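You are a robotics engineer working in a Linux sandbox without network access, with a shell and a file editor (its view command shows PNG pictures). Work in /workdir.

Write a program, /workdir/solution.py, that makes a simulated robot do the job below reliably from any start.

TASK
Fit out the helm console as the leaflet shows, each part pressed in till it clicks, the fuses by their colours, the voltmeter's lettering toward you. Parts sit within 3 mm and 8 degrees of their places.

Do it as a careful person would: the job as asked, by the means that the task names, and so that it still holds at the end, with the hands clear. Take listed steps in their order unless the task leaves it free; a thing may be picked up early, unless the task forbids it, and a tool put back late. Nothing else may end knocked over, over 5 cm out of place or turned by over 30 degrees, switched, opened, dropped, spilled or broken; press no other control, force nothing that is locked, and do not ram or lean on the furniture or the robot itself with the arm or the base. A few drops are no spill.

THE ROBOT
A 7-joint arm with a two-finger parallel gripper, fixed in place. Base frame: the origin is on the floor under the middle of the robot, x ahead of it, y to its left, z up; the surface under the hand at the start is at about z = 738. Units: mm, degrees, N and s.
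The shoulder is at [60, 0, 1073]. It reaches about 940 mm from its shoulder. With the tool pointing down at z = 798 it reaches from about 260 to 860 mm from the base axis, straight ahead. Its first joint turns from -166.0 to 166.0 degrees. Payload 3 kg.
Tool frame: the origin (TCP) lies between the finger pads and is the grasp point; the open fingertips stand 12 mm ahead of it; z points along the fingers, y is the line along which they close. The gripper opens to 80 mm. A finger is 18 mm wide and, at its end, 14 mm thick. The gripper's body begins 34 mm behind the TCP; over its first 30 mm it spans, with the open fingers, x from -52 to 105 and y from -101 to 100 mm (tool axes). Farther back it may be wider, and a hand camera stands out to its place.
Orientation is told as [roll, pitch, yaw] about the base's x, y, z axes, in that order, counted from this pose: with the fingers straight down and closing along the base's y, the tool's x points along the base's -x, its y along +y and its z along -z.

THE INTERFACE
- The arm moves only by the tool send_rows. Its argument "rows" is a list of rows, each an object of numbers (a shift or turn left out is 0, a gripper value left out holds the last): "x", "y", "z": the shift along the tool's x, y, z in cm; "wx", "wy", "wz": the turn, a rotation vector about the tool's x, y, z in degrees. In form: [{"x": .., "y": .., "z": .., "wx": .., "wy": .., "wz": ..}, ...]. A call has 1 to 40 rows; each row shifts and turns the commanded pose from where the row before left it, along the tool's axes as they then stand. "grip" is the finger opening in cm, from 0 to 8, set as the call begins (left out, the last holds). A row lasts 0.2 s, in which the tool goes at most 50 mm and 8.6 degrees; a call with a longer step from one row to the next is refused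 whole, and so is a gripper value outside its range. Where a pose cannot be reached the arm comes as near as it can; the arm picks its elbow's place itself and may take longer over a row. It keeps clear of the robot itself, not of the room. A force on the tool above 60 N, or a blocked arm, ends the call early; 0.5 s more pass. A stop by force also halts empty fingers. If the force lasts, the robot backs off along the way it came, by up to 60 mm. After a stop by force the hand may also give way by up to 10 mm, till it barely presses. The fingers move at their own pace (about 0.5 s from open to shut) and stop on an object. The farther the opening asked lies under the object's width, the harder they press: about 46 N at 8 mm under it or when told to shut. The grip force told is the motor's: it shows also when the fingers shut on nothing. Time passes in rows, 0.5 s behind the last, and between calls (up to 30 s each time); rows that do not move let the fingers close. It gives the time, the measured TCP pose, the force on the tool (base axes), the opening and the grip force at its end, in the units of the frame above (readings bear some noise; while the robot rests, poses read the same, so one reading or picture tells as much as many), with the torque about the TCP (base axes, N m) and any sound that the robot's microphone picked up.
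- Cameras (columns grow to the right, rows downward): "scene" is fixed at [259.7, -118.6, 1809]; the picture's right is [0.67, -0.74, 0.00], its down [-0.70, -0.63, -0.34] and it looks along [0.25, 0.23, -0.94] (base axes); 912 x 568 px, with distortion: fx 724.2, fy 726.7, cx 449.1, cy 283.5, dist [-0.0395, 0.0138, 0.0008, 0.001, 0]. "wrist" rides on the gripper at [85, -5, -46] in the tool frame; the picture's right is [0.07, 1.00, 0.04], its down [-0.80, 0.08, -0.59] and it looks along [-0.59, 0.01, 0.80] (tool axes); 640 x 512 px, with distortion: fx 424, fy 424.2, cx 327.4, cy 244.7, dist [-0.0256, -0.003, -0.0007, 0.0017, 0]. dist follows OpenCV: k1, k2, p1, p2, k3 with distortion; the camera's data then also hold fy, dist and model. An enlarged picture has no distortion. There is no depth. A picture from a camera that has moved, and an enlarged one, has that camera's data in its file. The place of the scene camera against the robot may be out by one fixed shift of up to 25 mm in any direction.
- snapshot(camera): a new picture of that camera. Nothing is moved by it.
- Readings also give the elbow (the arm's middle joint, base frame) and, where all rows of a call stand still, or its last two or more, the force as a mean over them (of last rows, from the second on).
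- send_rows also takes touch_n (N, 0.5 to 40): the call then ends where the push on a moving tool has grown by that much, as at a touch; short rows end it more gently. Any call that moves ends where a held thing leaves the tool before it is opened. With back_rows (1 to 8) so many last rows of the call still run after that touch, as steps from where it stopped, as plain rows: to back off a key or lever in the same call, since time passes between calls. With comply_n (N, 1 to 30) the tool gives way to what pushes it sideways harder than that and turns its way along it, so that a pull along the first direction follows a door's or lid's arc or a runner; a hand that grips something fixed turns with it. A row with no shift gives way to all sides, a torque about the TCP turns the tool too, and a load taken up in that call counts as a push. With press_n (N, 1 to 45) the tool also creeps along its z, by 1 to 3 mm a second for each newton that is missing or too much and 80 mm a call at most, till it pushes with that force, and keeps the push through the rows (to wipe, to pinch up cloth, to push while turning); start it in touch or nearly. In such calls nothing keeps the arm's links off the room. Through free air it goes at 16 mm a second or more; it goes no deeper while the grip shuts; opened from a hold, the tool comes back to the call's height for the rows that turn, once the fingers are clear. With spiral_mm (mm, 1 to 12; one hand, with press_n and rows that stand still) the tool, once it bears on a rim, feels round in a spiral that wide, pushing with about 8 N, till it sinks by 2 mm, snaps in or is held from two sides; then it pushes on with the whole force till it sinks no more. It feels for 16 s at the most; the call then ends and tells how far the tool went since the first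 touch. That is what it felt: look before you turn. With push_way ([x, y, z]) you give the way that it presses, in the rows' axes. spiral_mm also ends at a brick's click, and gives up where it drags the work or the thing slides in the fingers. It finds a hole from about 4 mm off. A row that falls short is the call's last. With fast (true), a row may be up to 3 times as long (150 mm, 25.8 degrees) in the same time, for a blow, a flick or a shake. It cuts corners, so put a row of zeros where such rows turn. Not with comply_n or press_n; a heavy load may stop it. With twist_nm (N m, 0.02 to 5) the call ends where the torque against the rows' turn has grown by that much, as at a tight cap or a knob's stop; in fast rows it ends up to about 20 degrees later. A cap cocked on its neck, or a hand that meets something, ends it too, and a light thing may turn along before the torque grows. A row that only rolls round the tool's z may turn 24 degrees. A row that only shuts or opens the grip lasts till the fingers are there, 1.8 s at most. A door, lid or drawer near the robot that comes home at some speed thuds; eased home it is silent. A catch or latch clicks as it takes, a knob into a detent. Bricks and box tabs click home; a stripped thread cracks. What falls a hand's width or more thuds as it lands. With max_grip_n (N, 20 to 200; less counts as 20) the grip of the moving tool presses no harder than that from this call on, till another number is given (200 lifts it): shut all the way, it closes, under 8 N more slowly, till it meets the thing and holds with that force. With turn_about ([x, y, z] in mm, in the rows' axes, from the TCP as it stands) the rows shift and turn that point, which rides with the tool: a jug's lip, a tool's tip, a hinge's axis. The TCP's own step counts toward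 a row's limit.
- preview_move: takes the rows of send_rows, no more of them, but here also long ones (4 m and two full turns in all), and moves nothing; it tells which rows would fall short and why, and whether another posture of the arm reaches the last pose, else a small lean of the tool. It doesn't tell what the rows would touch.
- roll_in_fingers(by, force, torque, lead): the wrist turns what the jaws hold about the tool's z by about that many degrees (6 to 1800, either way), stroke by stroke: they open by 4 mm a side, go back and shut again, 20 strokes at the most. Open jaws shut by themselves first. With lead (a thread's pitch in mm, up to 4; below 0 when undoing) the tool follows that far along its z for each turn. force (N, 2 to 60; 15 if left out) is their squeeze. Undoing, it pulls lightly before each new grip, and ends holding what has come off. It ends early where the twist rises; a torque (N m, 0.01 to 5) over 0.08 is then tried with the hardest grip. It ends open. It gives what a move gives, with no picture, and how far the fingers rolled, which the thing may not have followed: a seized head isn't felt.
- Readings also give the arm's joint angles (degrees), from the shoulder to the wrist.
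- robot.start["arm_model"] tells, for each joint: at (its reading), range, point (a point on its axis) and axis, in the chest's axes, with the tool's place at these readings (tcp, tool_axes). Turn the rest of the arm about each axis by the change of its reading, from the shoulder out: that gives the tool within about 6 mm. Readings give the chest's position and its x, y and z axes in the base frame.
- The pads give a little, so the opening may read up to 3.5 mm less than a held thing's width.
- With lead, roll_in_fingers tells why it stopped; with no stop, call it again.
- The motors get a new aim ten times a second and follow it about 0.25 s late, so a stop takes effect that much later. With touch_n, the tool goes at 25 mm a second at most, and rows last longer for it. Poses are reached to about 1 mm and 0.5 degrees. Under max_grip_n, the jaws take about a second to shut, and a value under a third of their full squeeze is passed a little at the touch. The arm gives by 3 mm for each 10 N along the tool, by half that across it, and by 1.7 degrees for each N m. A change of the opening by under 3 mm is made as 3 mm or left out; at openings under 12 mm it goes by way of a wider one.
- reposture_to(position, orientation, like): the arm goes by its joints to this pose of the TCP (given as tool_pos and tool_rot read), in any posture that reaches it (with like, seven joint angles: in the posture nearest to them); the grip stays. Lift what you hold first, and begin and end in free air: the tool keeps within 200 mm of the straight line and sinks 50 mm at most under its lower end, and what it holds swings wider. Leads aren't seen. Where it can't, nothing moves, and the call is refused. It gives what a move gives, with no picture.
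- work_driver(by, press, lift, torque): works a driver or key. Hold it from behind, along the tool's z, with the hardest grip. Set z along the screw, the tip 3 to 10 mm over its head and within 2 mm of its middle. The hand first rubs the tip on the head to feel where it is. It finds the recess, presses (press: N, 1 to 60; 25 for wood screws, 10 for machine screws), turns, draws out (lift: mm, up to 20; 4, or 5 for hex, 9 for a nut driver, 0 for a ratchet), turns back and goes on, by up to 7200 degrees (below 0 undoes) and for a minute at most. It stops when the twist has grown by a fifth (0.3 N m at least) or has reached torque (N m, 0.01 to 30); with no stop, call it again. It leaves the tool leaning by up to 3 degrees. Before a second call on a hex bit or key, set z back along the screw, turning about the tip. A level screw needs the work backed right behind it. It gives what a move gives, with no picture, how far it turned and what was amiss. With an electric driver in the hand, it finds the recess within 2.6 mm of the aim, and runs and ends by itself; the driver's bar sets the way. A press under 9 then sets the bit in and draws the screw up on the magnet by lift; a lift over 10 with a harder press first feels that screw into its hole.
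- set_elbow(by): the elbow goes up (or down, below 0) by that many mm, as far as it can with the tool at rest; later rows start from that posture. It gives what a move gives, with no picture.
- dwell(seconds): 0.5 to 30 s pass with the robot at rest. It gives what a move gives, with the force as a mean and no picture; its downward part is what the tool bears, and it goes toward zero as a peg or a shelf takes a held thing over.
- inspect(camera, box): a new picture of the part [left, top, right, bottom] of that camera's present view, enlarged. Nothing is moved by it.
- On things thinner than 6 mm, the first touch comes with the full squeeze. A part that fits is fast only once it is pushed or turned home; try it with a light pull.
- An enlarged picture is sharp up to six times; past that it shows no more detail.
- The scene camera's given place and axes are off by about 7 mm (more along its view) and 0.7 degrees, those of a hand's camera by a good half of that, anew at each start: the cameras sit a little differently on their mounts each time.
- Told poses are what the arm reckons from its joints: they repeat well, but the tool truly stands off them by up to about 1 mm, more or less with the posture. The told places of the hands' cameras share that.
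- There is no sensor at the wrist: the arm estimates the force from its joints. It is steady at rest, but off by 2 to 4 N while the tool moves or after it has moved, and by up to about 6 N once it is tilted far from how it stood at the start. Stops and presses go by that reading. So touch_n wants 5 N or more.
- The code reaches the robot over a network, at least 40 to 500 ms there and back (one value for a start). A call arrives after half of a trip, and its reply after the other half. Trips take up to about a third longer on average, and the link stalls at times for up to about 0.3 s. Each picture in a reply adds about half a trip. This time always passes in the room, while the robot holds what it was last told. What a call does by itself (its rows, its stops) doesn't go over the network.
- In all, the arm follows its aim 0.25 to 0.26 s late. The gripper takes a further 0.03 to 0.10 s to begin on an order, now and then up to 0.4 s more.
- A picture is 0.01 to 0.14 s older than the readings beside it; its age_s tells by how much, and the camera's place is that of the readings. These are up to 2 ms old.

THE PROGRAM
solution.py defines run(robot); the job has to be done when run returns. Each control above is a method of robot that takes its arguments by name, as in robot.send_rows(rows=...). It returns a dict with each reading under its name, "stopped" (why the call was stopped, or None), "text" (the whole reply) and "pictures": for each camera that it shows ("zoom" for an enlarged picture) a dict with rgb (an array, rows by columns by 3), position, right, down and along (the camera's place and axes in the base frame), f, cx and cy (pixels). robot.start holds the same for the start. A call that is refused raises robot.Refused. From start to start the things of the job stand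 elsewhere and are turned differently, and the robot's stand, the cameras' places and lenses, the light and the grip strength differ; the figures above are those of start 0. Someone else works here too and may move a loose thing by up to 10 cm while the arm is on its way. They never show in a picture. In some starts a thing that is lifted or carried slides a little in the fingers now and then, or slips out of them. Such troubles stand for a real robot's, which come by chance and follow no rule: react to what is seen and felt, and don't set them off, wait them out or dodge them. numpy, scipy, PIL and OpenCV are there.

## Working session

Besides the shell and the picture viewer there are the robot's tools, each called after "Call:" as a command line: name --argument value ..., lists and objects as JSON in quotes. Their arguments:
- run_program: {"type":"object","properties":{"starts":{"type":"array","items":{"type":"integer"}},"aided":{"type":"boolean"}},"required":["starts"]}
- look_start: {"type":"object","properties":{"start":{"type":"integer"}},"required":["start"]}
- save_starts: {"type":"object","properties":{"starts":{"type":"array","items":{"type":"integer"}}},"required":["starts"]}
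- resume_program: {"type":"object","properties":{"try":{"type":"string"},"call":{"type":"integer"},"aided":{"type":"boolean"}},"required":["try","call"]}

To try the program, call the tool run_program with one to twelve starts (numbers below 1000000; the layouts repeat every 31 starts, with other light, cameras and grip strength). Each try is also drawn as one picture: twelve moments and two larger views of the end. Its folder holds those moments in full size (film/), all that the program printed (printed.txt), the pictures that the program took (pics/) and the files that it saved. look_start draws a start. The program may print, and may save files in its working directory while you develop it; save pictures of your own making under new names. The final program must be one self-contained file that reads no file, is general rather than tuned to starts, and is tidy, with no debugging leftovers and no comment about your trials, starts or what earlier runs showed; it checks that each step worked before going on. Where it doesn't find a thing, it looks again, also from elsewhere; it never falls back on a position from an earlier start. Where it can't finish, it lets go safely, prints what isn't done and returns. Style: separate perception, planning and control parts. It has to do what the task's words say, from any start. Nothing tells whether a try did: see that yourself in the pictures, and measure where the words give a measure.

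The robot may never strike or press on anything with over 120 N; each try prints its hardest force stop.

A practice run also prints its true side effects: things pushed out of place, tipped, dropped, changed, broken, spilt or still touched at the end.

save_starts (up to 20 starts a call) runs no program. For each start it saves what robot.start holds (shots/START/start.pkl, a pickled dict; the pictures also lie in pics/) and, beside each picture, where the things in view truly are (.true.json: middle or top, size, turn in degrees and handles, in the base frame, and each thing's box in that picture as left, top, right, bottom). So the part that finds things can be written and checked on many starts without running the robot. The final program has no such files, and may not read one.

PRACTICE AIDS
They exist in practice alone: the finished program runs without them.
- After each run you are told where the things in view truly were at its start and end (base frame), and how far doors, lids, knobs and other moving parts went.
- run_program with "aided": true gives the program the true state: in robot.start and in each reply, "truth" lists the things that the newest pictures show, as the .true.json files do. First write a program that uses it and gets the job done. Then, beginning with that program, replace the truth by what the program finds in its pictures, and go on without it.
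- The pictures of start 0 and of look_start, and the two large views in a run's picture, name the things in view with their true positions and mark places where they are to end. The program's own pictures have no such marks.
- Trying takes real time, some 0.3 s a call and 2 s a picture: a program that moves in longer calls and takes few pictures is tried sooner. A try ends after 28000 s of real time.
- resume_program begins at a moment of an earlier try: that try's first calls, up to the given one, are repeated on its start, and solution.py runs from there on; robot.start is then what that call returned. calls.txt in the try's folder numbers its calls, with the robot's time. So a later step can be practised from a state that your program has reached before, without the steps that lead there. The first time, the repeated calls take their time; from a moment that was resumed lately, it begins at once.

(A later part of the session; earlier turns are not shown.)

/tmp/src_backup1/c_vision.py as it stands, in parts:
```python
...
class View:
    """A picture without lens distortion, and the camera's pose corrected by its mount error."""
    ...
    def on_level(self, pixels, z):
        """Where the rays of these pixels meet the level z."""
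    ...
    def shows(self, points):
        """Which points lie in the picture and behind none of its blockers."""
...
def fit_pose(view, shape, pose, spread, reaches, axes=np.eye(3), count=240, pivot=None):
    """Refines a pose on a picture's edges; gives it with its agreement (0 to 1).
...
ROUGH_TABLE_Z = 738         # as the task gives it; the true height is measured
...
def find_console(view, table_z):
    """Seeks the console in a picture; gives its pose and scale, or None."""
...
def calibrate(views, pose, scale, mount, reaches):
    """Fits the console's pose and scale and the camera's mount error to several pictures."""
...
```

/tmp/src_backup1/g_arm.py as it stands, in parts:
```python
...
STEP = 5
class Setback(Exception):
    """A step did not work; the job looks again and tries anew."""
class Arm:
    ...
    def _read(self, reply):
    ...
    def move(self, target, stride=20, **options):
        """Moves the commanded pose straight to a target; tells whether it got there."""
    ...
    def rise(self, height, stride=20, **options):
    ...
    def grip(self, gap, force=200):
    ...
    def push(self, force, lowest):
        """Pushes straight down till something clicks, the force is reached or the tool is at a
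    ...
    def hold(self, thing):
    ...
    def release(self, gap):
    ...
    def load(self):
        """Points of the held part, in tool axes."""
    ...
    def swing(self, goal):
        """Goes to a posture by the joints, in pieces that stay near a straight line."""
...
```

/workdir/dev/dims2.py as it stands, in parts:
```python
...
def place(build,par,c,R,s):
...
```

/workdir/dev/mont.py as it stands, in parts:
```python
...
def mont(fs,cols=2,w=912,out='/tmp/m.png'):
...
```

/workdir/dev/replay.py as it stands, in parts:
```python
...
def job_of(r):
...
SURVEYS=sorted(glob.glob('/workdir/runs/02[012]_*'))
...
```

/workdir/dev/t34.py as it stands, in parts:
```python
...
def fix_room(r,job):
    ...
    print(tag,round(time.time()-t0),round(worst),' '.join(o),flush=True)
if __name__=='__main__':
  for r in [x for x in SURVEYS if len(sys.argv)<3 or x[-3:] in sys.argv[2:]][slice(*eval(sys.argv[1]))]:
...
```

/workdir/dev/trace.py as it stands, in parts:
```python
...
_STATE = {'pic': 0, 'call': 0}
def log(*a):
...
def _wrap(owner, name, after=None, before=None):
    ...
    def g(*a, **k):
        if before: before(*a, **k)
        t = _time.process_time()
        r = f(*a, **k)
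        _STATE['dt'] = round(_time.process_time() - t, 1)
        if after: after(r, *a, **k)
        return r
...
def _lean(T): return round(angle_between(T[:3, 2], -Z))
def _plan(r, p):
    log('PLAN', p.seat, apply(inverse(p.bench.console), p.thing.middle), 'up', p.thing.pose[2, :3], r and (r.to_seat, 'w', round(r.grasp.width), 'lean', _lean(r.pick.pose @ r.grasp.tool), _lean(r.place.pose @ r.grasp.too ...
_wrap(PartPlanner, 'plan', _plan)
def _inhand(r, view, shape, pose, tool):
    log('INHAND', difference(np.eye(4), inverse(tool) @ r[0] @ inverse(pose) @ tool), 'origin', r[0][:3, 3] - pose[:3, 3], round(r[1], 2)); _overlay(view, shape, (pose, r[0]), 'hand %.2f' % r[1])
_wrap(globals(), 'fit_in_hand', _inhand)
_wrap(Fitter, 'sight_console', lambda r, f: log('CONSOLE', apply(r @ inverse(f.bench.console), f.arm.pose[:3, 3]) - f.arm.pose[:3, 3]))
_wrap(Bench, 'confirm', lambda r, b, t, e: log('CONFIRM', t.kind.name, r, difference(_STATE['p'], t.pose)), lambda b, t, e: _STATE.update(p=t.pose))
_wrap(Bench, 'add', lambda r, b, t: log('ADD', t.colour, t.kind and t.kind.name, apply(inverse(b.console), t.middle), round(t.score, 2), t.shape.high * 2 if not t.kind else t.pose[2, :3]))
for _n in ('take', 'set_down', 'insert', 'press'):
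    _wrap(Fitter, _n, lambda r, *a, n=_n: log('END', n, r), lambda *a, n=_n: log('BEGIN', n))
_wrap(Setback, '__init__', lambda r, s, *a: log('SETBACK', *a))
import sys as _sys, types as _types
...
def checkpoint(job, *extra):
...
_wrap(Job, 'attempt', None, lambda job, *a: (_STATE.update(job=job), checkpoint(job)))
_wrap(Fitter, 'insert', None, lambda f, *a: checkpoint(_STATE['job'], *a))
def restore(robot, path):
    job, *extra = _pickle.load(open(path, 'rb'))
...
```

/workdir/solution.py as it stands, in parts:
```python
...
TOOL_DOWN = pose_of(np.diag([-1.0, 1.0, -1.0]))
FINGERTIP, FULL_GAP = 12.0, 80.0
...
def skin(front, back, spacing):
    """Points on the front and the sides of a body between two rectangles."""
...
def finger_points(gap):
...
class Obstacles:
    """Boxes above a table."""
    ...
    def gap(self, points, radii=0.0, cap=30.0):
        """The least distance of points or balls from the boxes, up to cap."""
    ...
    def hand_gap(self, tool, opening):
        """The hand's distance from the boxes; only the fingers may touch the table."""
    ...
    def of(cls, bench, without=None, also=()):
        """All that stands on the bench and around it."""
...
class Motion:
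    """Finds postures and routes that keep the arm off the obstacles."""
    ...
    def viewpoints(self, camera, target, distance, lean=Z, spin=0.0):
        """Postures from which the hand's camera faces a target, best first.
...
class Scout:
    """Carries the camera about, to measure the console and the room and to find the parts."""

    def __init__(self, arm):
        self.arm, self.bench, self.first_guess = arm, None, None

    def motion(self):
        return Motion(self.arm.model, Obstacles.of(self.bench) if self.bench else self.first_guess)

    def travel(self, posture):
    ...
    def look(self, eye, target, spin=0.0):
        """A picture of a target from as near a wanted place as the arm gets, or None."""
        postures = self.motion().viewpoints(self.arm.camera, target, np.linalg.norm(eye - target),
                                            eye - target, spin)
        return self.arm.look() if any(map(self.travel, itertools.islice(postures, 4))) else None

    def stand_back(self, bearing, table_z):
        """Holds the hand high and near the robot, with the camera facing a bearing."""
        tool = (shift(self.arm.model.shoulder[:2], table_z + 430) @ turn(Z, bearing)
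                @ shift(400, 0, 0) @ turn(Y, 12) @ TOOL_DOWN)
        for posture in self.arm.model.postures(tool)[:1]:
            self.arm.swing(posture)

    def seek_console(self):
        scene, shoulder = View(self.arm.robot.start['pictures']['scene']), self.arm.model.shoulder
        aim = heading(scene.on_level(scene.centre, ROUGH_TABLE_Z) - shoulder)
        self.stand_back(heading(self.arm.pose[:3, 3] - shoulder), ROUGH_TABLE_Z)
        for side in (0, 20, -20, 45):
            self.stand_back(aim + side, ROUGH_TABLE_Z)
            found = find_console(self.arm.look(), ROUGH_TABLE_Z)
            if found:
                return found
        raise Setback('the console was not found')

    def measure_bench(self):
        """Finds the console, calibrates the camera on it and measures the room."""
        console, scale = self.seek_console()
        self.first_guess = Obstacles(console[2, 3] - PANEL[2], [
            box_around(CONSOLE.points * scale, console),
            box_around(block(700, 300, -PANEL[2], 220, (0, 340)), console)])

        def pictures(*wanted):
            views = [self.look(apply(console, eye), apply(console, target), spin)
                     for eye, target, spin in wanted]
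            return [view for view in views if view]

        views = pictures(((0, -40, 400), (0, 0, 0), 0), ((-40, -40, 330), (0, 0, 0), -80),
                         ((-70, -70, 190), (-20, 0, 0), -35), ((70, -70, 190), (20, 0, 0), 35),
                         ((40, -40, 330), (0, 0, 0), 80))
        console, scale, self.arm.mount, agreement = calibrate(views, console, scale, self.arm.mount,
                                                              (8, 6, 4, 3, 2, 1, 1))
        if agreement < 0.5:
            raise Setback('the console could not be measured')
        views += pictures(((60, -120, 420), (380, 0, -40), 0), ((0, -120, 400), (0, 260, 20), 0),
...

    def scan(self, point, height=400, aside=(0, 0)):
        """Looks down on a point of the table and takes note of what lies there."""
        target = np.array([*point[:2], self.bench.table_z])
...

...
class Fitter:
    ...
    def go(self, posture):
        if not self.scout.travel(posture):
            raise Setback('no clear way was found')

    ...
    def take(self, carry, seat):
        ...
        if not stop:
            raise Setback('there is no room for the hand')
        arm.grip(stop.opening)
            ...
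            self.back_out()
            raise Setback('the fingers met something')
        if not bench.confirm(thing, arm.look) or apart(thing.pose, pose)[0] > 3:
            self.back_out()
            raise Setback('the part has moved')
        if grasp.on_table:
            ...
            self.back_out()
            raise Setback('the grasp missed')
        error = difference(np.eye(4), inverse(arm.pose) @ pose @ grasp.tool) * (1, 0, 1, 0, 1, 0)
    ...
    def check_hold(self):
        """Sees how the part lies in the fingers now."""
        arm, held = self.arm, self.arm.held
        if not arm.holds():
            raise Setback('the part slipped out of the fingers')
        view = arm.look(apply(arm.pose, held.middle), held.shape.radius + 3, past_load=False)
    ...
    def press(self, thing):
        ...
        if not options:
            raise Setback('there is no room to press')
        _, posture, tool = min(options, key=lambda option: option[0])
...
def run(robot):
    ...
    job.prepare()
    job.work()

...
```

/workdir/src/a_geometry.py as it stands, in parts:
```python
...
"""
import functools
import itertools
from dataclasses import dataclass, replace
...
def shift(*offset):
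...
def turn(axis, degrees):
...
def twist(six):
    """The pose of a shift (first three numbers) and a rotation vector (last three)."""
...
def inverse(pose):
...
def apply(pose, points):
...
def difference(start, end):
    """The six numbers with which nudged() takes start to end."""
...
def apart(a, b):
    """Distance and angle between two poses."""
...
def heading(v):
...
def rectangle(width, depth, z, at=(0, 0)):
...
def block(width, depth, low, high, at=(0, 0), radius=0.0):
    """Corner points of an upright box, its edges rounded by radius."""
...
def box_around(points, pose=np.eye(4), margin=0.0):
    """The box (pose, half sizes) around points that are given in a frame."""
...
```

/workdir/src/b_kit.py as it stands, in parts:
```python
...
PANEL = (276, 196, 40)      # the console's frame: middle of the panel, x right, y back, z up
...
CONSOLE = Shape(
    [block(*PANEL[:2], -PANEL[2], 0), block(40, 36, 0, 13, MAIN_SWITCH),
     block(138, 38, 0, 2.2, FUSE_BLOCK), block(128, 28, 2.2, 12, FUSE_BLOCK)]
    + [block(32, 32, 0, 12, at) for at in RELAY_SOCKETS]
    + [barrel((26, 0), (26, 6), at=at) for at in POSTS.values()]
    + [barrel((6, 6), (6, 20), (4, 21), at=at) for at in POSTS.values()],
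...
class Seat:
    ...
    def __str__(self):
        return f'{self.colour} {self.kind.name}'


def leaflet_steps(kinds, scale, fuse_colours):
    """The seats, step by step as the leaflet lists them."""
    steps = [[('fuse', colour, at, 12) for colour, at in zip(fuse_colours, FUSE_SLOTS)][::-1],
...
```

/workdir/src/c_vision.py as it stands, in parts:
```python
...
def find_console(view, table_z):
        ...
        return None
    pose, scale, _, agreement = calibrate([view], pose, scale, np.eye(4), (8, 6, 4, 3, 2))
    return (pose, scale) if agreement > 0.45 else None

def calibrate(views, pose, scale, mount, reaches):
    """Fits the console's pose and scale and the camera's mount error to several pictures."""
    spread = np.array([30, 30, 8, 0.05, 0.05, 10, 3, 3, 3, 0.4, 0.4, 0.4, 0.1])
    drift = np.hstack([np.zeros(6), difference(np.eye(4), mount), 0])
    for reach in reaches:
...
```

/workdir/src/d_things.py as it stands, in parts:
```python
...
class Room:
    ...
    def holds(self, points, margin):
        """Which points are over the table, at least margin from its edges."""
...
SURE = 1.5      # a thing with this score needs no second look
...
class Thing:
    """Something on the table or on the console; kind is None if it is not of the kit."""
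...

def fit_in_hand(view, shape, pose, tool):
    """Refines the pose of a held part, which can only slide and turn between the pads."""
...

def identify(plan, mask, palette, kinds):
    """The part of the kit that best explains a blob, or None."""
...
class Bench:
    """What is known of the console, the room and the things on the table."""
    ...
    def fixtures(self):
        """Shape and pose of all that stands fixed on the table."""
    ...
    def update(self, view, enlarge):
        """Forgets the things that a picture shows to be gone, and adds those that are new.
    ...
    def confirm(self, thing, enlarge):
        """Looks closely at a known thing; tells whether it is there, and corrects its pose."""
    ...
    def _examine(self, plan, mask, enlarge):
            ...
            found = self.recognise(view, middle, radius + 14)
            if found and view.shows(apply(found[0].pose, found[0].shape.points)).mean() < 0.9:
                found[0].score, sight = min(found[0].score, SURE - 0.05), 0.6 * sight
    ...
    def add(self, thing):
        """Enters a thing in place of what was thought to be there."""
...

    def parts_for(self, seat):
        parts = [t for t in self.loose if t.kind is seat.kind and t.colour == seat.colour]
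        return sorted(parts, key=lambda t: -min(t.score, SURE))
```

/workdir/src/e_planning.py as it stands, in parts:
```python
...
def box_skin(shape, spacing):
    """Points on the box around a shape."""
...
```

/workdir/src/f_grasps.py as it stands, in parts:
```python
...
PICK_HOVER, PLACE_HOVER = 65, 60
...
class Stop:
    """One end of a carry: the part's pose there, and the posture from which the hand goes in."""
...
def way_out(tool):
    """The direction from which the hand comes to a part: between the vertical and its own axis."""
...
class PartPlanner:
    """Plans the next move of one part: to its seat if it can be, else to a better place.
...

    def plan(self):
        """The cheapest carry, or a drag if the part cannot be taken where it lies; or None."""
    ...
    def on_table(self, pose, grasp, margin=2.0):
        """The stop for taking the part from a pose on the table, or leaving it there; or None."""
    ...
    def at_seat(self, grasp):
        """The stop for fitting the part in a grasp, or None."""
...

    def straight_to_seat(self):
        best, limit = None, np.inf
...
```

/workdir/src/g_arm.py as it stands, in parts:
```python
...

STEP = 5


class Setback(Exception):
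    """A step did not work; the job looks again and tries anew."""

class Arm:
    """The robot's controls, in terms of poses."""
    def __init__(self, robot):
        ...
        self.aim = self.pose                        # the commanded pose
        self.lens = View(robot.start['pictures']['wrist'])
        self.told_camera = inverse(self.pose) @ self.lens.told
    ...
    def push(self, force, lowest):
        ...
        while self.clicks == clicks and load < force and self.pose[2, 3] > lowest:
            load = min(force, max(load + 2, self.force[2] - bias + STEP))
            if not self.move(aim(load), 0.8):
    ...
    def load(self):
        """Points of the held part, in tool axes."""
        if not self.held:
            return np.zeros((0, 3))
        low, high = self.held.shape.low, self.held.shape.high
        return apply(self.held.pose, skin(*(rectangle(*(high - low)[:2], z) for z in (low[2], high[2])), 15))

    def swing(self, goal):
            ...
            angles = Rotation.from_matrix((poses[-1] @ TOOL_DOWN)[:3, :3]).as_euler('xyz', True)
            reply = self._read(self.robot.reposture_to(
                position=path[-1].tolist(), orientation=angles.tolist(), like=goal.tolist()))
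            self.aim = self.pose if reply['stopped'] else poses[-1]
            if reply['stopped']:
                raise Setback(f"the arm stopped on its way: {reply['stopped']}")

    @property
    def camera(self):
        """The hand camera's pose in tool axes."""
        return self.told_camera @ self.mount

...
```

```bash
cd /workdir && python3 - <<'E'
p='src/g_arm.py'; s=open(p).read()
s=s.replace("STEP = 5\n\n\n","").replace("self.force[2] - bias + STEP","self.force[2] - bias + 5")
s=s.replace('''        if not self.held:
            return np.zeros((0, 3))
        low, high = self.held.shape.low, self.held.shape.high
        return apply(self.held.pose, skin(*(rectangle(*(high - low)[:2], z) for z in (low[2], high[2])), 15))
''','''        if not self.held:
            return np.zeros((0, 3))
        return apply(self.held.pose, box_skin(self.held.shape, 15))
''')
s=s.replace('''            reply = self._read(self.robot.reposture_to(
                position=path[-1].tolist(), orientation=angles.tolist(), like=goal.tolist()))
            self.aim = self.pose if reply['stopped'] else poses[-1]
            if reply['stopped']:
                raise Setback(f"the arm stopped on its way: {reply['stopped']}")
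''','''            try:
                reply = self._read(self.robot.reposture_to(
                    position=path[-1].tolist(), orientation=angles.tolist(), like=goal.tolist()))
            except self.robot.Refused as refusal:
                self.model.refused.append(goal)
                raise NoWay(f'the robot refused a move: {refusal}') from refusal
            self.aim = self.pose if reply['stopped'] else poses[-1]
            if reply['stopped']:
                raise Setback(f"the arm stopped on its way: {reply['stopped']}")
''')
s=s.replace('''class Arm:''','''class NoWay(Setback):
    """The arm cannot get to a posture."""


class Arm:''')
open(p,'w').write(s)

p='src/d_things.py'; s=open(p).read()
a=s.index("def fit_in_hand("); b=s.index("def identify(")
s=s[:a]+'''def fit_in_hand(view, shape, pose, tool, usual=0.0):
    """Refines the pose of a held part, which can only slide and turn between the pads.

    If it agrees with the picture much less than usual, it is sought farther off.
    """
    def fit(start, spread=(0.7, 0.4, 0.7, 0.5, 1.5, 0.5), reaches=(2, 1.2, 0.7, 0.5), count=500):
        return fit_pose(view, shape, start, spread, reaches, tool[:3, :3], count, tool[:3, 3])

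    near = fit(pose)
    if near[1] > usual - 0.12:
        return near
    slides = [twist((x, 0, z, 0, spin, 0)) for spin in (0, -12, 12)
              for x, z in itertools.product(range(-8, 9, 4), repeat=2)]
    rough = [fit(tool @ slide @ inverse(tool) @ pose, (3, 0.1, 3, 0.1, 10, 0.1), (3, 2, 1.2), 150)
             for slide in slides]
    far = fit(max(rough, key=lambda found: found[1])[0])
    return far if far[1] > near[1] + 0.06 else near


'''+s[b:]
s=s[:s.index("    def parts_for(")]+'''    def parts_for(self, seat):
        """The loose parts that suit a seat; doubtful ones only if there is no other."""
        parts = [thing for thing in self.loose if seat.takes(thing)]
        return [thing for thing in parts if thing.score >= SURE] or parts

    def is_short_of(self, seat):
        """Whether fewer parts like this seat's are known than are still needed."""
        needed = sum(seat.takes(other) and not other.part for other in self.seats)
        return sum(map(seat.takes, self.loose)) < needed
'''
s=s.replace("view.shows(apply(found[0].pose, found[0].shape.points))","view.shows(found[0].points)")
open(p,'w').write(s)

p='src/b_kit.py'; s=open(p).read()
s=s.replace('''        return f'{self.colour} {self.kind.name}'
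''','''        return f'{self.colour} {self.kind.name}'

    def takes(self, part):
        return part.kind is self.kind and part.colour == self.colour
''')
open(p,'w').write(s)
E
cat > src/h_job.py <<'E'
from g_arm import *  # BUILD-DROP
from f_grasps import *  # BUILD-DROP


# ======================================================================================
# Control: looking over the bench
# ======================================================================================

class Scout:
    """Carries the camera about, to measure the console and the room and to find the parts."""

    def __init__(self, arm):
        self.arm, self.bench, self.first_guess = arm, None, None

    def motion(self):
        return Motion(self.arm.model, Obstacles.of(self.bench) if self.bench else self.first_guess)

    def travel(self, posture):
        """Goes to a posture by a clear route."""
        route = self.motion().route(self.arm.joints, posture, self.arm.gap, self.arm.load())
        if route is None:
            raise NoWay('no clear way was found')
        for stop in route:
            self.arm.swing(stop)

    def look(self, eye, target, spin=0.0):
        """A picture of a target from as near a wanted place as the arm gets, or None."""
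        postures = self.motion().viewpoints(self.arm.camera, target, np.linalg.norm(eye - target),
                                            eye - target, spin)
        for posture in itertools.islice(postures, 6):
            with contextlib.suppress(NoWay):
                self.travel(posture)
                return self.arm.look()
        return None

    def stand_back(self, bearing):
        """Holds the hand high and near the robot, with the camera facing a bearing."""
        tool = (shift(self.arm.model.shoulder[:2], ROUGH_TABLE_Z + 430) @ turn(Z, bearing)
                @ shift(400, 0, 0) @ turn(Y, 12) @ TOOL_DOWN)
        for posture in self.arm.model.postures(tool)[:1]:
            self.arm.swing(posture)

    def sightings(self):
        """The console's rough pose and scale, as seen from one bearing after another."""
        scene, shoulder = View(self.arm.robot.start['pictures']['scene']), self.arm.model.shoulder
        aim = heading(scene.on_level(scene.centre, ROUGH_TABLE_Z) - shoulder)
        self.stand_back(heading(self.arm.pose[:3, 3] - shoulder))
        for side in (0, 15, -15, 30, -30, 45):
            self.stand_back(aim + side)
            if found := find_console(self.arm.look(), ROUGH_TABLE_Z):
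                yield found

    def measure_bench(self):
        """Finds the console, calibrates the camera on it and measures the room."""
        def pictures(*wanted):
            views = [self.look(apply(console, eye), apply(console, target), spin)
                     for eye, target, spin in wanted]
            return [view for view in views if view]

        for console, scale in self.sightings():
            self.first_guess = Obstacles(console[2, 3] - PANEL[2], [
                box_around(CONSOLE.points * scale, console),
                box_around(block(700, 300, -PANEL[2], 220, (0, 340)), console)])
            views = pictures(((0, -40, 400), (0, 0, 0), 0), ((-40, -40, 330), (0, 0, 0), -80),
                             ((-70, -70, 190), (-20, 0, 0), -35), ((70, -70, 190), (20, 0, 0), 35),
                             ((40, -40, 330), (0, 0, 0), 80))
            if len(views) < 3:
                continue
            console, scale, mount, agreement = calibrate(
                views, console, scale, (24, 20, 16, 12, 10, 8, 6, 4, 3, 2, 1, 1))
            if agreement > 0.62:
                self.arm.mount = mount
                views += pictures(((60, -120, 420), (380, 0, -40), 0),
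                                  ((0, -120, 400), (0, 260, 20), 0),
                                  ((-60, -120, 420), (-420, 0, -40), 0))
                self.bench = Bench(console, scale, views)
                return
        raise Setback('the console was not found')

    def scan(self, point, height=300, aside=(0, 0)):
        """Looks down on a point of the table and takes note of what lies there."""
        target = np.array([*point[:2], self.bench.table_z])
        view = self.look(target + self.bench.table[:3, :3] @ (*aside, height), target)
        if view:
            self.bench.update(view, self.arm.look)

    def survey(self, height=400, aside=(0, 0)):
        """The scans that cover the table patch by patch."""
        room, spacing = self.bench.room, 0.7 * height
        low, high = room.low + spacing / 2, room.high - (spacing / 2, 270)
        xs, ys = (np.linspace(a, b, round((b - a) / spacing) + 1) for a, b in zip(low, high))
        return [(apply(self.bench.table, (x, y, 0)), height, aside)
                for column, x in enumerate(xs) for y in ys[::-1 if column % 2 else 1]]

    def search(self, seat, hints):
        """Seeks a missing part: at some points, among the doubtful things, then everywhere."""
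        def second_looks():
            for thing in list(self.bench.loose):
                if thing.score < SURE and thing.shape.radius < 110 or not (thing.kind and thing.kind.holds):
                    thing.score = thing.sight = 0.0
                    yield thing.middle, 240

        scans = itertools.chain(((point,) for point in hints), self.survey(aside=(-60, 60)),
                                second_looks(), self.survey(280, (60, 0)))
        while self.bench.is_short_of(seat) and (scan := next(scans, None)):
            self.scan(*scan)


# ======================================================================================
# Control: taking, carrying and pressing in one part
# ======================================================================================

class Fitter:
    """Carries out the planner's moves, checking each step by eye and by feel."""

    def __init__(self, arm, scout):
        self.arm, self.scout, self.bench = arm, scout, scout.bench

    def back_out(self):
        self.arm.move(shift(PICK_HOVER * way_out(self.arm.aim)) @ self.arm.aim)

    def hover_over(self, thing, posture, opening):
        """Brings the hand over a part and makes sure that the part is still there."""
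        arm, bench = self.arm, self.bench
        arm.grip(opening)
        self.scout.travel(posture)
        bench.update(arm.look(), arm.look)
        if thing not in bench.loose or not bench.confirm(thing, arm.look):
            raise Setback('the part is not as it was seen')

    def reach(self, thing, tool):
        """Goes in to a tool pose at a part, and makes sure once more that it has not moved."""
        arm, pose = self.arm, thing.pose
        if arm.move(shift(25 * way_out(tool)) @ tool, 5, touch_n=8):
            arm.move(tool, 3, touch_n=7)
        if apart(arm.pose, tool)[0] > 2.5:
            self.back_out()
            raise Setback('the fingers met something')
        if not self.bench.confirm(thing, arm.look) or apart(thing.pose, pose)[0] > 3:
            self.back_out()
            raise Setback('the part has moved')

    def drag(self, thing, drag):
        arm, bench, seen = self.arm, self.bench, thing.middle
        self.hover_over(thing, drag.posture, 0)
        tool = shift(thing.middle - seen) @ drag.tool
        self.reach(thing, shift(0, 0, 12) @ tool)
        missed = arm.move(shift(0, 0, -8) @ tool, 1.5, touch_n=6)
        if missed or apply(arm.pose, finger_points(0))[:, 2].min() < bench.table_z + 2:
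            self.back_out()
            raise Setback('the fingertips missed the part')
        arm.move(shift(drag.way) @ arm.aim, 4, press_n=8, push_way=(-arm.aim[2, :3]).tolist())
        bench.loose.remove(thing)
        self.back_out()

    def take(self, planner, carry):
        arm, thing, grasp = self.arm, planner.thing, carry.grasp
        self.hover_over(thing, carry.pick.posture, carry.pick.opening)
        stop = planner.renewed().on_table(thing.pose, grasp, margin=0.7)
        if not stop:
            raise Setback('there is no room for the hand')
        arm.grip(stop.opening)
        tool, pose = thing.pose @ grasp.tool, thing.pose
        self.reach(thing, shift(0, 0, 3 * grasp.on_table) @ tool)
        if grasp.on_table:
            arm.rise(-10, 1, touch_n=6)
            pose = shift(0, 0, arm.pose[2, 3] - tool[2, 3]) @ pose
        arm.grip(0, 22 if thing.kind.soft else 200)
        if not (-8 if thing.kind.soft else -4) < arm.gap - grasp.width < 1.5 or arm.gap < 0.7:
            arm.grip(stop.opening)
            self.back_out()
            raise Setback('the grasp missed')
        error = difference(np.eye(4), inverse(arm.pose) @ pose @ grasp.tool) * (1, 0, 1, 0, 1, 0)
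        self.bench.loose.remove(thing)
        arm.hold(Thing(thing.kind, thing.shape, twist(error) @ inverse(grasp.tool), thing.colour))
        self.check_hold()
        arm.rise(10, 5)
        arm.move(shift(PICK_HOVER * way_out(tool)) @ tool)

    def check_hold(self):
        """Sees how the part lies in the fingers now."""
        arm, held = self.arm, self.arm.held
        if not arm.holds():
            raise Setback('the part slipped out of the fingers')
        view = arm.look(apply(arm.pose, held.middle), held.shape.radius + 5, past_load=False)
        pose, agreement = fit_in_hand(view, held.shape, arm.pose @ held.pose, arm.pose, held.score)
        if agreement > 0.4:
            held.pose, held.score = inverse(arm.pose) @ pose, agreement

    def set_down(self, stop):
        arm, bench, held = self.arm, self.bench, self.arm.held
        self.scout.travel(stop.posture)
        bench.update(arm.look(), arm.look)
        self.check_hold()
        tool, obstacles = stop.pose @ inverse(held.pose), Obstacles.of(bench)
        if obstacles.gap(apply(tool, finger_points(round(stop.opening)))) < 0:
            raise Setback('something lies where the part was to be set down')
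        if arm.move(shift(0, 0, 10) @ tool, 5, touch_n=8):
            arm.move(shift(0, 0, -6) @ tool, 1.5, touch_n=6)
        bench.add(replace(held, pose=stop.pose, score=SURE))
        arm.release(stop.opening)
        self.back_out()

    def sight_console(self):
        """The shift from the console as it is known to the console as the camera sees it from
        here, which cancels the arm's error."""
        view, bench = self.arm.look(), self.bench
        view.blockers += [(thing.shape, thing.pose) for thing in bench.fitted]
        pose, agreement = fit_pose(view, bench.shape, bench.console, (1, 1, 0.7, 0.1, 0.1, 0.2),
                                   (2.5, 1.5, 1, 0.7), count=1500, pivot=self.arm.pose[:3, 3])
        return pose @ inverse(bench.console) if agreement > 0.4 else np.eye(4)

    def line_up(self, planner, grasp):
        """Brings the held part over its seat; gives the stop there and the tool's pose at home."""
        arm, held = self.arm, self.arm.held
        for _ in range(4):
            if np.any(np.greater(apart(held.pose, inverse(grasp.tool)), (2.5, 4))):
                grasp = replace(grasp, tool=inverse(held.pose))
            if not (stop := planner.at_seat(grasp)):
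                break
            self.scout.travel(stop.posture)
            correction, before = self.sight_console(), held.pose
            self.check_hold()
            if np.all(np.less(apart(held.pose, before), (2.5, 4))):
                return stop, correction @ stop.pose @ inverse(held.pose)
        raise Setback('the part has slid too far in the fingers')

    def insert(self, planner, grasp):
        """Sets the held part into its seat, and presses it as far home as the grasp allows."""
        arm, seat, kind, clicks = self.arm, planner.seat, planner.kind, self.arm.clicks
        for first_push in (15, 22, 30):
            stop, tool = self.line_up(planner, grasp)
            lowest = tool[2, 3] + (stop.proud - 0.5 if stop.proud else -2.5)
            if arm.move(shift(0, 0, kind.entry + 8) @ tool, 5, touch_n=9):
                arm.move(shift(0, 0, stop.proud - 1) @ tool, 1.5, touch_n=7)
            if not arm.holds():
                raise Setback('the part slipped out of the fingers')
            if arm.clicks == clicks:
                arm.push(first_push if kind.stands else 46, lowest)
            if arm.pose[2, 3] - tool[2, 3] < kind.entry - 1.8:
                if arm.clicks == clicks and kind.stands and not stop.proud:
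                    arm.push(48, lowest)
                seat.part = replace(arm.held, pose=stop.pose)
                arm.release(stop.opening)
                self.back_out()
                seat.done = arm.clicks > clicks
                return
            arm.move(shift(0, 0, PLACE_HOVER) @ tool)
        raise Setback('the part does not enter its seat')

    def press(self, seat, force):
        """Presses a part home from straight above.

        A part that cannot stand by itself is taken by its sides, which keeps it upright; the
        others are pressed with the shut fingertips.
        """
        arm, kind = self.arm, seat.kind
        stop = PartPlanner(arm.model, self.bench, seat.part, seat).to_press(arm.joints)
        if not stop:
            raise Setback('there is no room to press')
        arm.grip(stop.opening)
        self.scout.travel(stop.posture)
        tool, clicks = self.sight_console() @ stop.pose, arm.clicks
        arm.move(shift(0, 0, kind.entry + (4 if kind.stands else -1)) @ tool, 4, touch_n=8)
        if not kind.stands:
            arm.grip(0, 20)
            arm.grip(0)
        arm.move(shift(0, 0, -2) @ tool, 1.5, touch_n=7)
        if arm.clicks == clicks:
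            arm.push(force, tool[2, 3] - 3)
        arm.grip(stop.opening)
        self.back_out()
        seat.done = arm.clicks > clicks


# ======================================================================================
# Control: the job
# ======================================================================================

class Job:
    """Fills the seats in the leaflet's order, looking again and trying anew after a setback."""

    ATTEMPTS = 14

    def __init__(self, robot):
        self.arm = Arm(robot)
        self.scout = Scout(self.arm)
        self.scout.measure_bench()
        self.bench, self.fitter = self.scout.bench, Fitter(self.arm, self.scout)
        self.hints = []         # where a missing part may be
        self.shunned = []       # tool poses in which taking a part has failed
        self.origin = None      # the stop at which the held part was taken
        for scan in self.scout.survey():
            self.scout.scan(*scan)

    def work(self):
        for step in self.bench.steps:
            for seat in step:
                self.fill(seat)
            if not all(seat.done for seat in step):
                return

    def fill(self, seat):
        for _ in range(self.ATTEMPTS):
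            try:
                if seat.done or not self.attempt(seat):
                    return
            except Setback as setback:
                print(f'{seat}: {setback}')

    def attempt(self, seat):
        """Makes one move towards filling a seat; tells whether there was one to make."""
        self.free_hand()
        if not seat.part:
            self.scout.search(seat, self.hints)
            planners = [PartPlanner(self.arm.model, self.bench, part, seat, self.shunned)
                        for part in self.bench.parts_for(seat)]
            moves = [(move, planner) for planner in planners if (move := planner.plan())]
            if not moves:
                return False
            self.carry_out(*min(moves, key=lambda pair: pair[0].cost))
        for force in (50, 56):
            if seat.part and not seat.done:
                self.fitter.press(seat, force)
        if seat.part and not seat.done:
            self.hints, seat.part = [seat.part.middle], None
            raise Setback('it did not click')
        return True

    def carry_out(self, move, planner):
        thing = planner.thing
        self.hints = [thing.middle]
        try:
            if isinstance(move, Drag):
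                self.fitter.drag(thing, move)
                self.hints.insert(0, thing.middle + move.way)
                return
            self.origin = move.pick
            self.fitter.take(planner, move)
        except Setback:
            if thing in self.bench.loose:
                self.bench.loose.remove(thing)
                self.shunned.append(move.tool)
            raise
        if move.to_seat:
            self.fitter.insert(planner, move.grasp)
        else:
            self.fitter.set_down(move.place)

    def free_hand(self):
        """Puts a part that is still held back where it lay, or notes where it was lost."""
        arm = self.arm
        if arm.holds():
            self.fitter.set_down(self.origin)
        elif arm.held:
            arm.held = None
            self.hints.insert(0, arm.pose[:3, 3])
            arm.rise(40)

    def leave(self):
        """Lets go of all, and takes the hand clear."""
        with contextlib.suppress(Setback):
            self.free_hand()
        if self.arm.holds():
            self.arm.rise(self.bench.table_z - self.arm.pose[2, 3], 5, touch_n=6)
            self.arm.release(self.arm.gap + 8)
            self.fitter.back_out()
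        middle = self.bench.console[:3, 3]
        self.scout.look(middle + 330 * Z, middle)

    def report(self):
        left = [str(seat) for seat in self.bench.seats if not seat.done]
        print('Not fitted: ' + ', '.join(left) if left else 'All parts have clicked home.')


def run(robot):
    try:
        job = Job(robot)
    except Setback as setback:
        print(f'Nothing is fitted: {setback}')
        return
    job.work()
    job.leave()
    job.report()
E
python3 - <<'E'
p='/workdir/src/f_grasps.py'; s=open(p).read()
s=s.replace('''    def plan(self):''','''    def renewed(self):
        """The same planner, for the bench as it is known now."""
        return PartPlanner(self.motion.model, self.bench, self.thing, self.seat, self.shunned)

    def plan(self):''')
s=s.replace('''    def straight_to_seat(self):''','''    def to_press(self, joints):
        """The stop, with the tool's pose, for pressing the part home in its seat; or None."""
        kind, stops = self.kind, []
        width, height = 2 * kind.shape.high[1], kind.shape.high[2]
        opening, level = (0, height) if kind.stands else (width + 22, 0.35 * height)
        for yaw in range(0, 360, 90 if kind.stands else 180):
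            tool = self.thing.pose @ shift(0, 0, level + FINGERTIP) @ turn(Z, yaw) @ TOOL_DOWN
            if self.obstacles.hand_gap(tool, opening) > 2 and (
                    found := self.motion.posture(tool, PLACE_HOVER * Z)):
                cost = found[1] + np.abs(found[0] - joints).max() / 200
                stops.append(Stop(tool, found[0], opening, cost))
        return min(stops, key=lambda stop: stop.cost, default=None)

    def straight_to_seat(self):''')
open(p,'w').write(s)
p='/workdir/src/a_geometry.py'; s=open(p).read()
s=s.replace("import functools\n","import contextlib\nimport functools\n"); open(p,'w').write(s)
p='/workdir/src/c_vision.py'; s=open(p).read()
s=s.replace("calibrate([view], pose, scale, np.eye(4), (8","calibrate([view], pose, scale, (8").replace("def calibrate(views, pose, scale, mount, reaches)","def calibrate(views, pose, scale, reaches)").replace("np.hstack([np.zeros(6), difference(np.eye(4), mount), 0])","np.zeros(13)"); open(p,'w').write(s)
p='/workdir/dev/trace.py'; s=open(p).read()
a=s.index("def _plan("); b=s.index("_wrap(PartPlanner")
s=s[:a]+'''def _plan(r, p):
    log('PLAN', p.seat, apply(inverse(p.bench.console), p.thing.middle), 'up', p.thing.pose[2, :3], r and (('drag', _lean(r.tool), r.way) if isinstance(r, Drag) else (r.to_seat, 'w', round(r.grasp.width), 'lean', _lean(r.tool), _lean(r.place.pose @ r.grasp.tool), 'cost', np.array([r.grasp.cost, r.pick.cost, r.place.cost, r.cost]), 'proud', round(float(r.place.proud), 1))), _STATE['dt'], 's')
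'''+s[b:]
s=s.replace("def _inhand(r, view, shape, pose, tool):","def _inhand(r, view, shape, pose, tool, usual=0):")
s=s.replace("apply(r @ inverse(f.bench.console), f.arm.pose[:3, 3])","apply(r, f.arm.pose[:3, 3])")
s=s.replace("('take', 'set_down', 'insert', 'press')","('take', 'set_down', 'insert', 'press', 'drag')")
s=s.replace("_wrap(Setback, '__init__'","""_wrap(Fitter, 'line_up', lambda r, f, p, g: log('HOME', r[1][:3, 3], p.seat, 'lean', _lean(r[1]), 'proud', round(float(r[0].proud), 1), 'entry', round(p.kind.entry, 1)))
_wrap(PartPlanner, 'to_press', lambda r, p, j: r and log('HOME', r.pose[:3, 3], p.seat, 'press'))
_wrap(Job, 'fill', lambda r, j, s: log('SEAT', s, s.done))
_wrap(Scout, 'scan', None, lambda s, p, *a: log('SCAN', apply(inverse(s.bench.console), p), a))
_wrap(Setback, '__init__'""")
s=s.replace("_wrap(Fitter, 'insert', None, lambda f, *a: checkpoint(_STATE['job'], *a))\n","")
s=s.replace("_STATE['dt'] = round(_time.process_time() - t, 1)","_STATE['dt'] = round(_time.process_time() - t, 1)")
open(p,'w').write(s)
E
sed -i 's/abcdefghi/abcdefgh/; s/    job.work()/    job.work(); job.leave(); job.report()/' dev/rs; python3 dev/build.py abcdefgh dev/trace.py; python3 -m pyflakes solution.py 2>&1 | head; cat /tmp/a.txt /tmp/b.txt
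```

```text
python3.13: No module named pyflakes
131 56 6 fus:52>35p3 fus:0>0,52>35p2 fus:0>0,52>35p3 fus:0>0,52>35p3 fus:3>3,49>38p2 cov:10>10 rel:0>0,40>50 rel:0>0,34>56 swi:0>0 vol:0>0 boo:0>0 boo:0>0 roc:28>57 roc:34>51 roc:11>11,52>33,0>0 roc:20>20,49>36 out:0>0
```

```bash
sleep 570; cat /tmp/a.txt /tmp/b.txt | wc -l
```

```text
19
```

```bash
while pgrep -f t34.py >/dev/null; do sleep 5; [ $((++n)) -gt 60 ] && break; done; cat /tmp/a.txt /tmp/b.txt | awk '{o=$1" "$2" "$3" n="NF-3; for(i=4;i<=NF;i++) if($i~/DRAG|NO|\(|,.*,.*,/) o=o" "$i; print o}'
```

```text
130 75 17 n=18 fus:45>42p3(0,4) fus:NONE[160.
132 73 9 n=17 cov:DRAG15/60,10>10 swi:45>45(3,3) roc:DRAG0/30,0>0,34>51,0>0
134 48 5 n=17 cov:DRAG0/30,0>0
136 77 10 n=18 cov:NONE[-26.
138 99 16 n=17 fus:28>59p3(3,4) fus:40>47p3(2,5)
140 59 6 n=17 fus:45>42p2(1,4)
142 47 4 n=17 cov:DRAG15/60,10>10
144 48 6 n=16 cov:DRAG0/60,0>0
146 67 7 n=17 roc:DRAG45/30,49>36,0>0
148 44 6 n=17 cov:28>28(3,1)
152 60 7 n=17
154 116 12 n=17 cov:DRAG30/60,20>20 roc:DRAG15/240,11>11,40>45,0>0 roc:DRAG0/160,40>45p4
131 56 6 n=17
133 61 5 n=17 rel:40>50(3,2) swi:DRAG30/30,10>10
135 75 11 n=17 fus:DRAG45/60,40>47p2(1,4) roc:DRAG0/240,40>45,0>0
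137 60 7 n=16 roc:DRAG0/30,10>10,45>40,0>0
141 68 8 n=16 rel:DRAG0/160,0>0,28>62
143 68 9 n=18 roc:NONE[-258.
145 49 5 n=17
147 57 5 n=17 fus:DRAG15/29,20>20,52>35p3 fus:DRAG0/100,10>10,49>38p2
149 52 5 n=17
151 47 5 n=17 cov:DRAG30/60,0>0
153 61 11 n=17 fus:NONE[310. fus:DRAG0/30,0>0,49>38p2
```

```bash
cd /workdir/dev; grep -ho "[a-z]*:NONE\[[^]]*\]" /tmp/a.txt /tmp/b.txt; cat > t41.py <<'E'
from t34 import *
def topmap(b,m,mark=(),lim=((-560,-300),(520,460)),k=0.9):
    lo,hi=np.array(lim); im=np.full((int((hi-lo)[1]*k),int((hi-lo)[0]*k),3),255,np.uint8)
    px=lambda P:((apply(inverse(b.console),P)[...,:2]-(lo[0],hi[1]))*(k,-k)).round().astype(np.int32)
    cv2.polylines(im,[px(apply(b.table,rectangle(*(b.room.high-b.room.low),0,(b.room.high+b.room.low)/2)))],True,(0,0,0))
    for s,p in b.fixtures():
        for so in s.solids: cv2.polylines(im,[cv2.convexHull(px(apply(p,so)))],True,(120,120,120))
    for t in b.loose:
        for so in t.shape.solids: cv2.polylines(im,[cv2.convexHull(px(apply(t.pose,so)))],True,(255,0,0) if t in mark else (0,0,255) if t.kind else (0,160,0))
        cv2.putText(im,t.kind.name[:3] if t.kind else '',px(t.middle)+(8,-10),0,0.4,(0,0,0))
    return im
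if __name__=='__main__':
  ims=[]
  for r in [x for x in SURVEYS if x[-3:] in sys.argv[1:]]:
    job=job_of(r); fix_room(r,job); im=topmap(job.bench,job.arm.model,k=0.75); cv2.putText(im,r[-3:],(5,30),0,1,(0,0,0)); ims.append(im)
    print(r[-3:],apply(inverse(job.bench.console),job.arm.model.shoulder))
  mont(ims,2,810)
E
python3 t41.py 130 136 143 153 154 135
```

```text
fus:NONE[160. -10.]
cov:NONE[-26. 166.]
roc:NONE[-258.  256.]
fus:NONE[310. 158.]
130 [  18.1  -563.15  297.75]
135 [ -50.19 -580.69  284.92]
136 [  21.85 -506.4   293.43]
143 [  91.88 -517.11  294.82]
153 [ -51.22 -632.08  293.45]
154 [ -81.75 -635.17  293.14]
```

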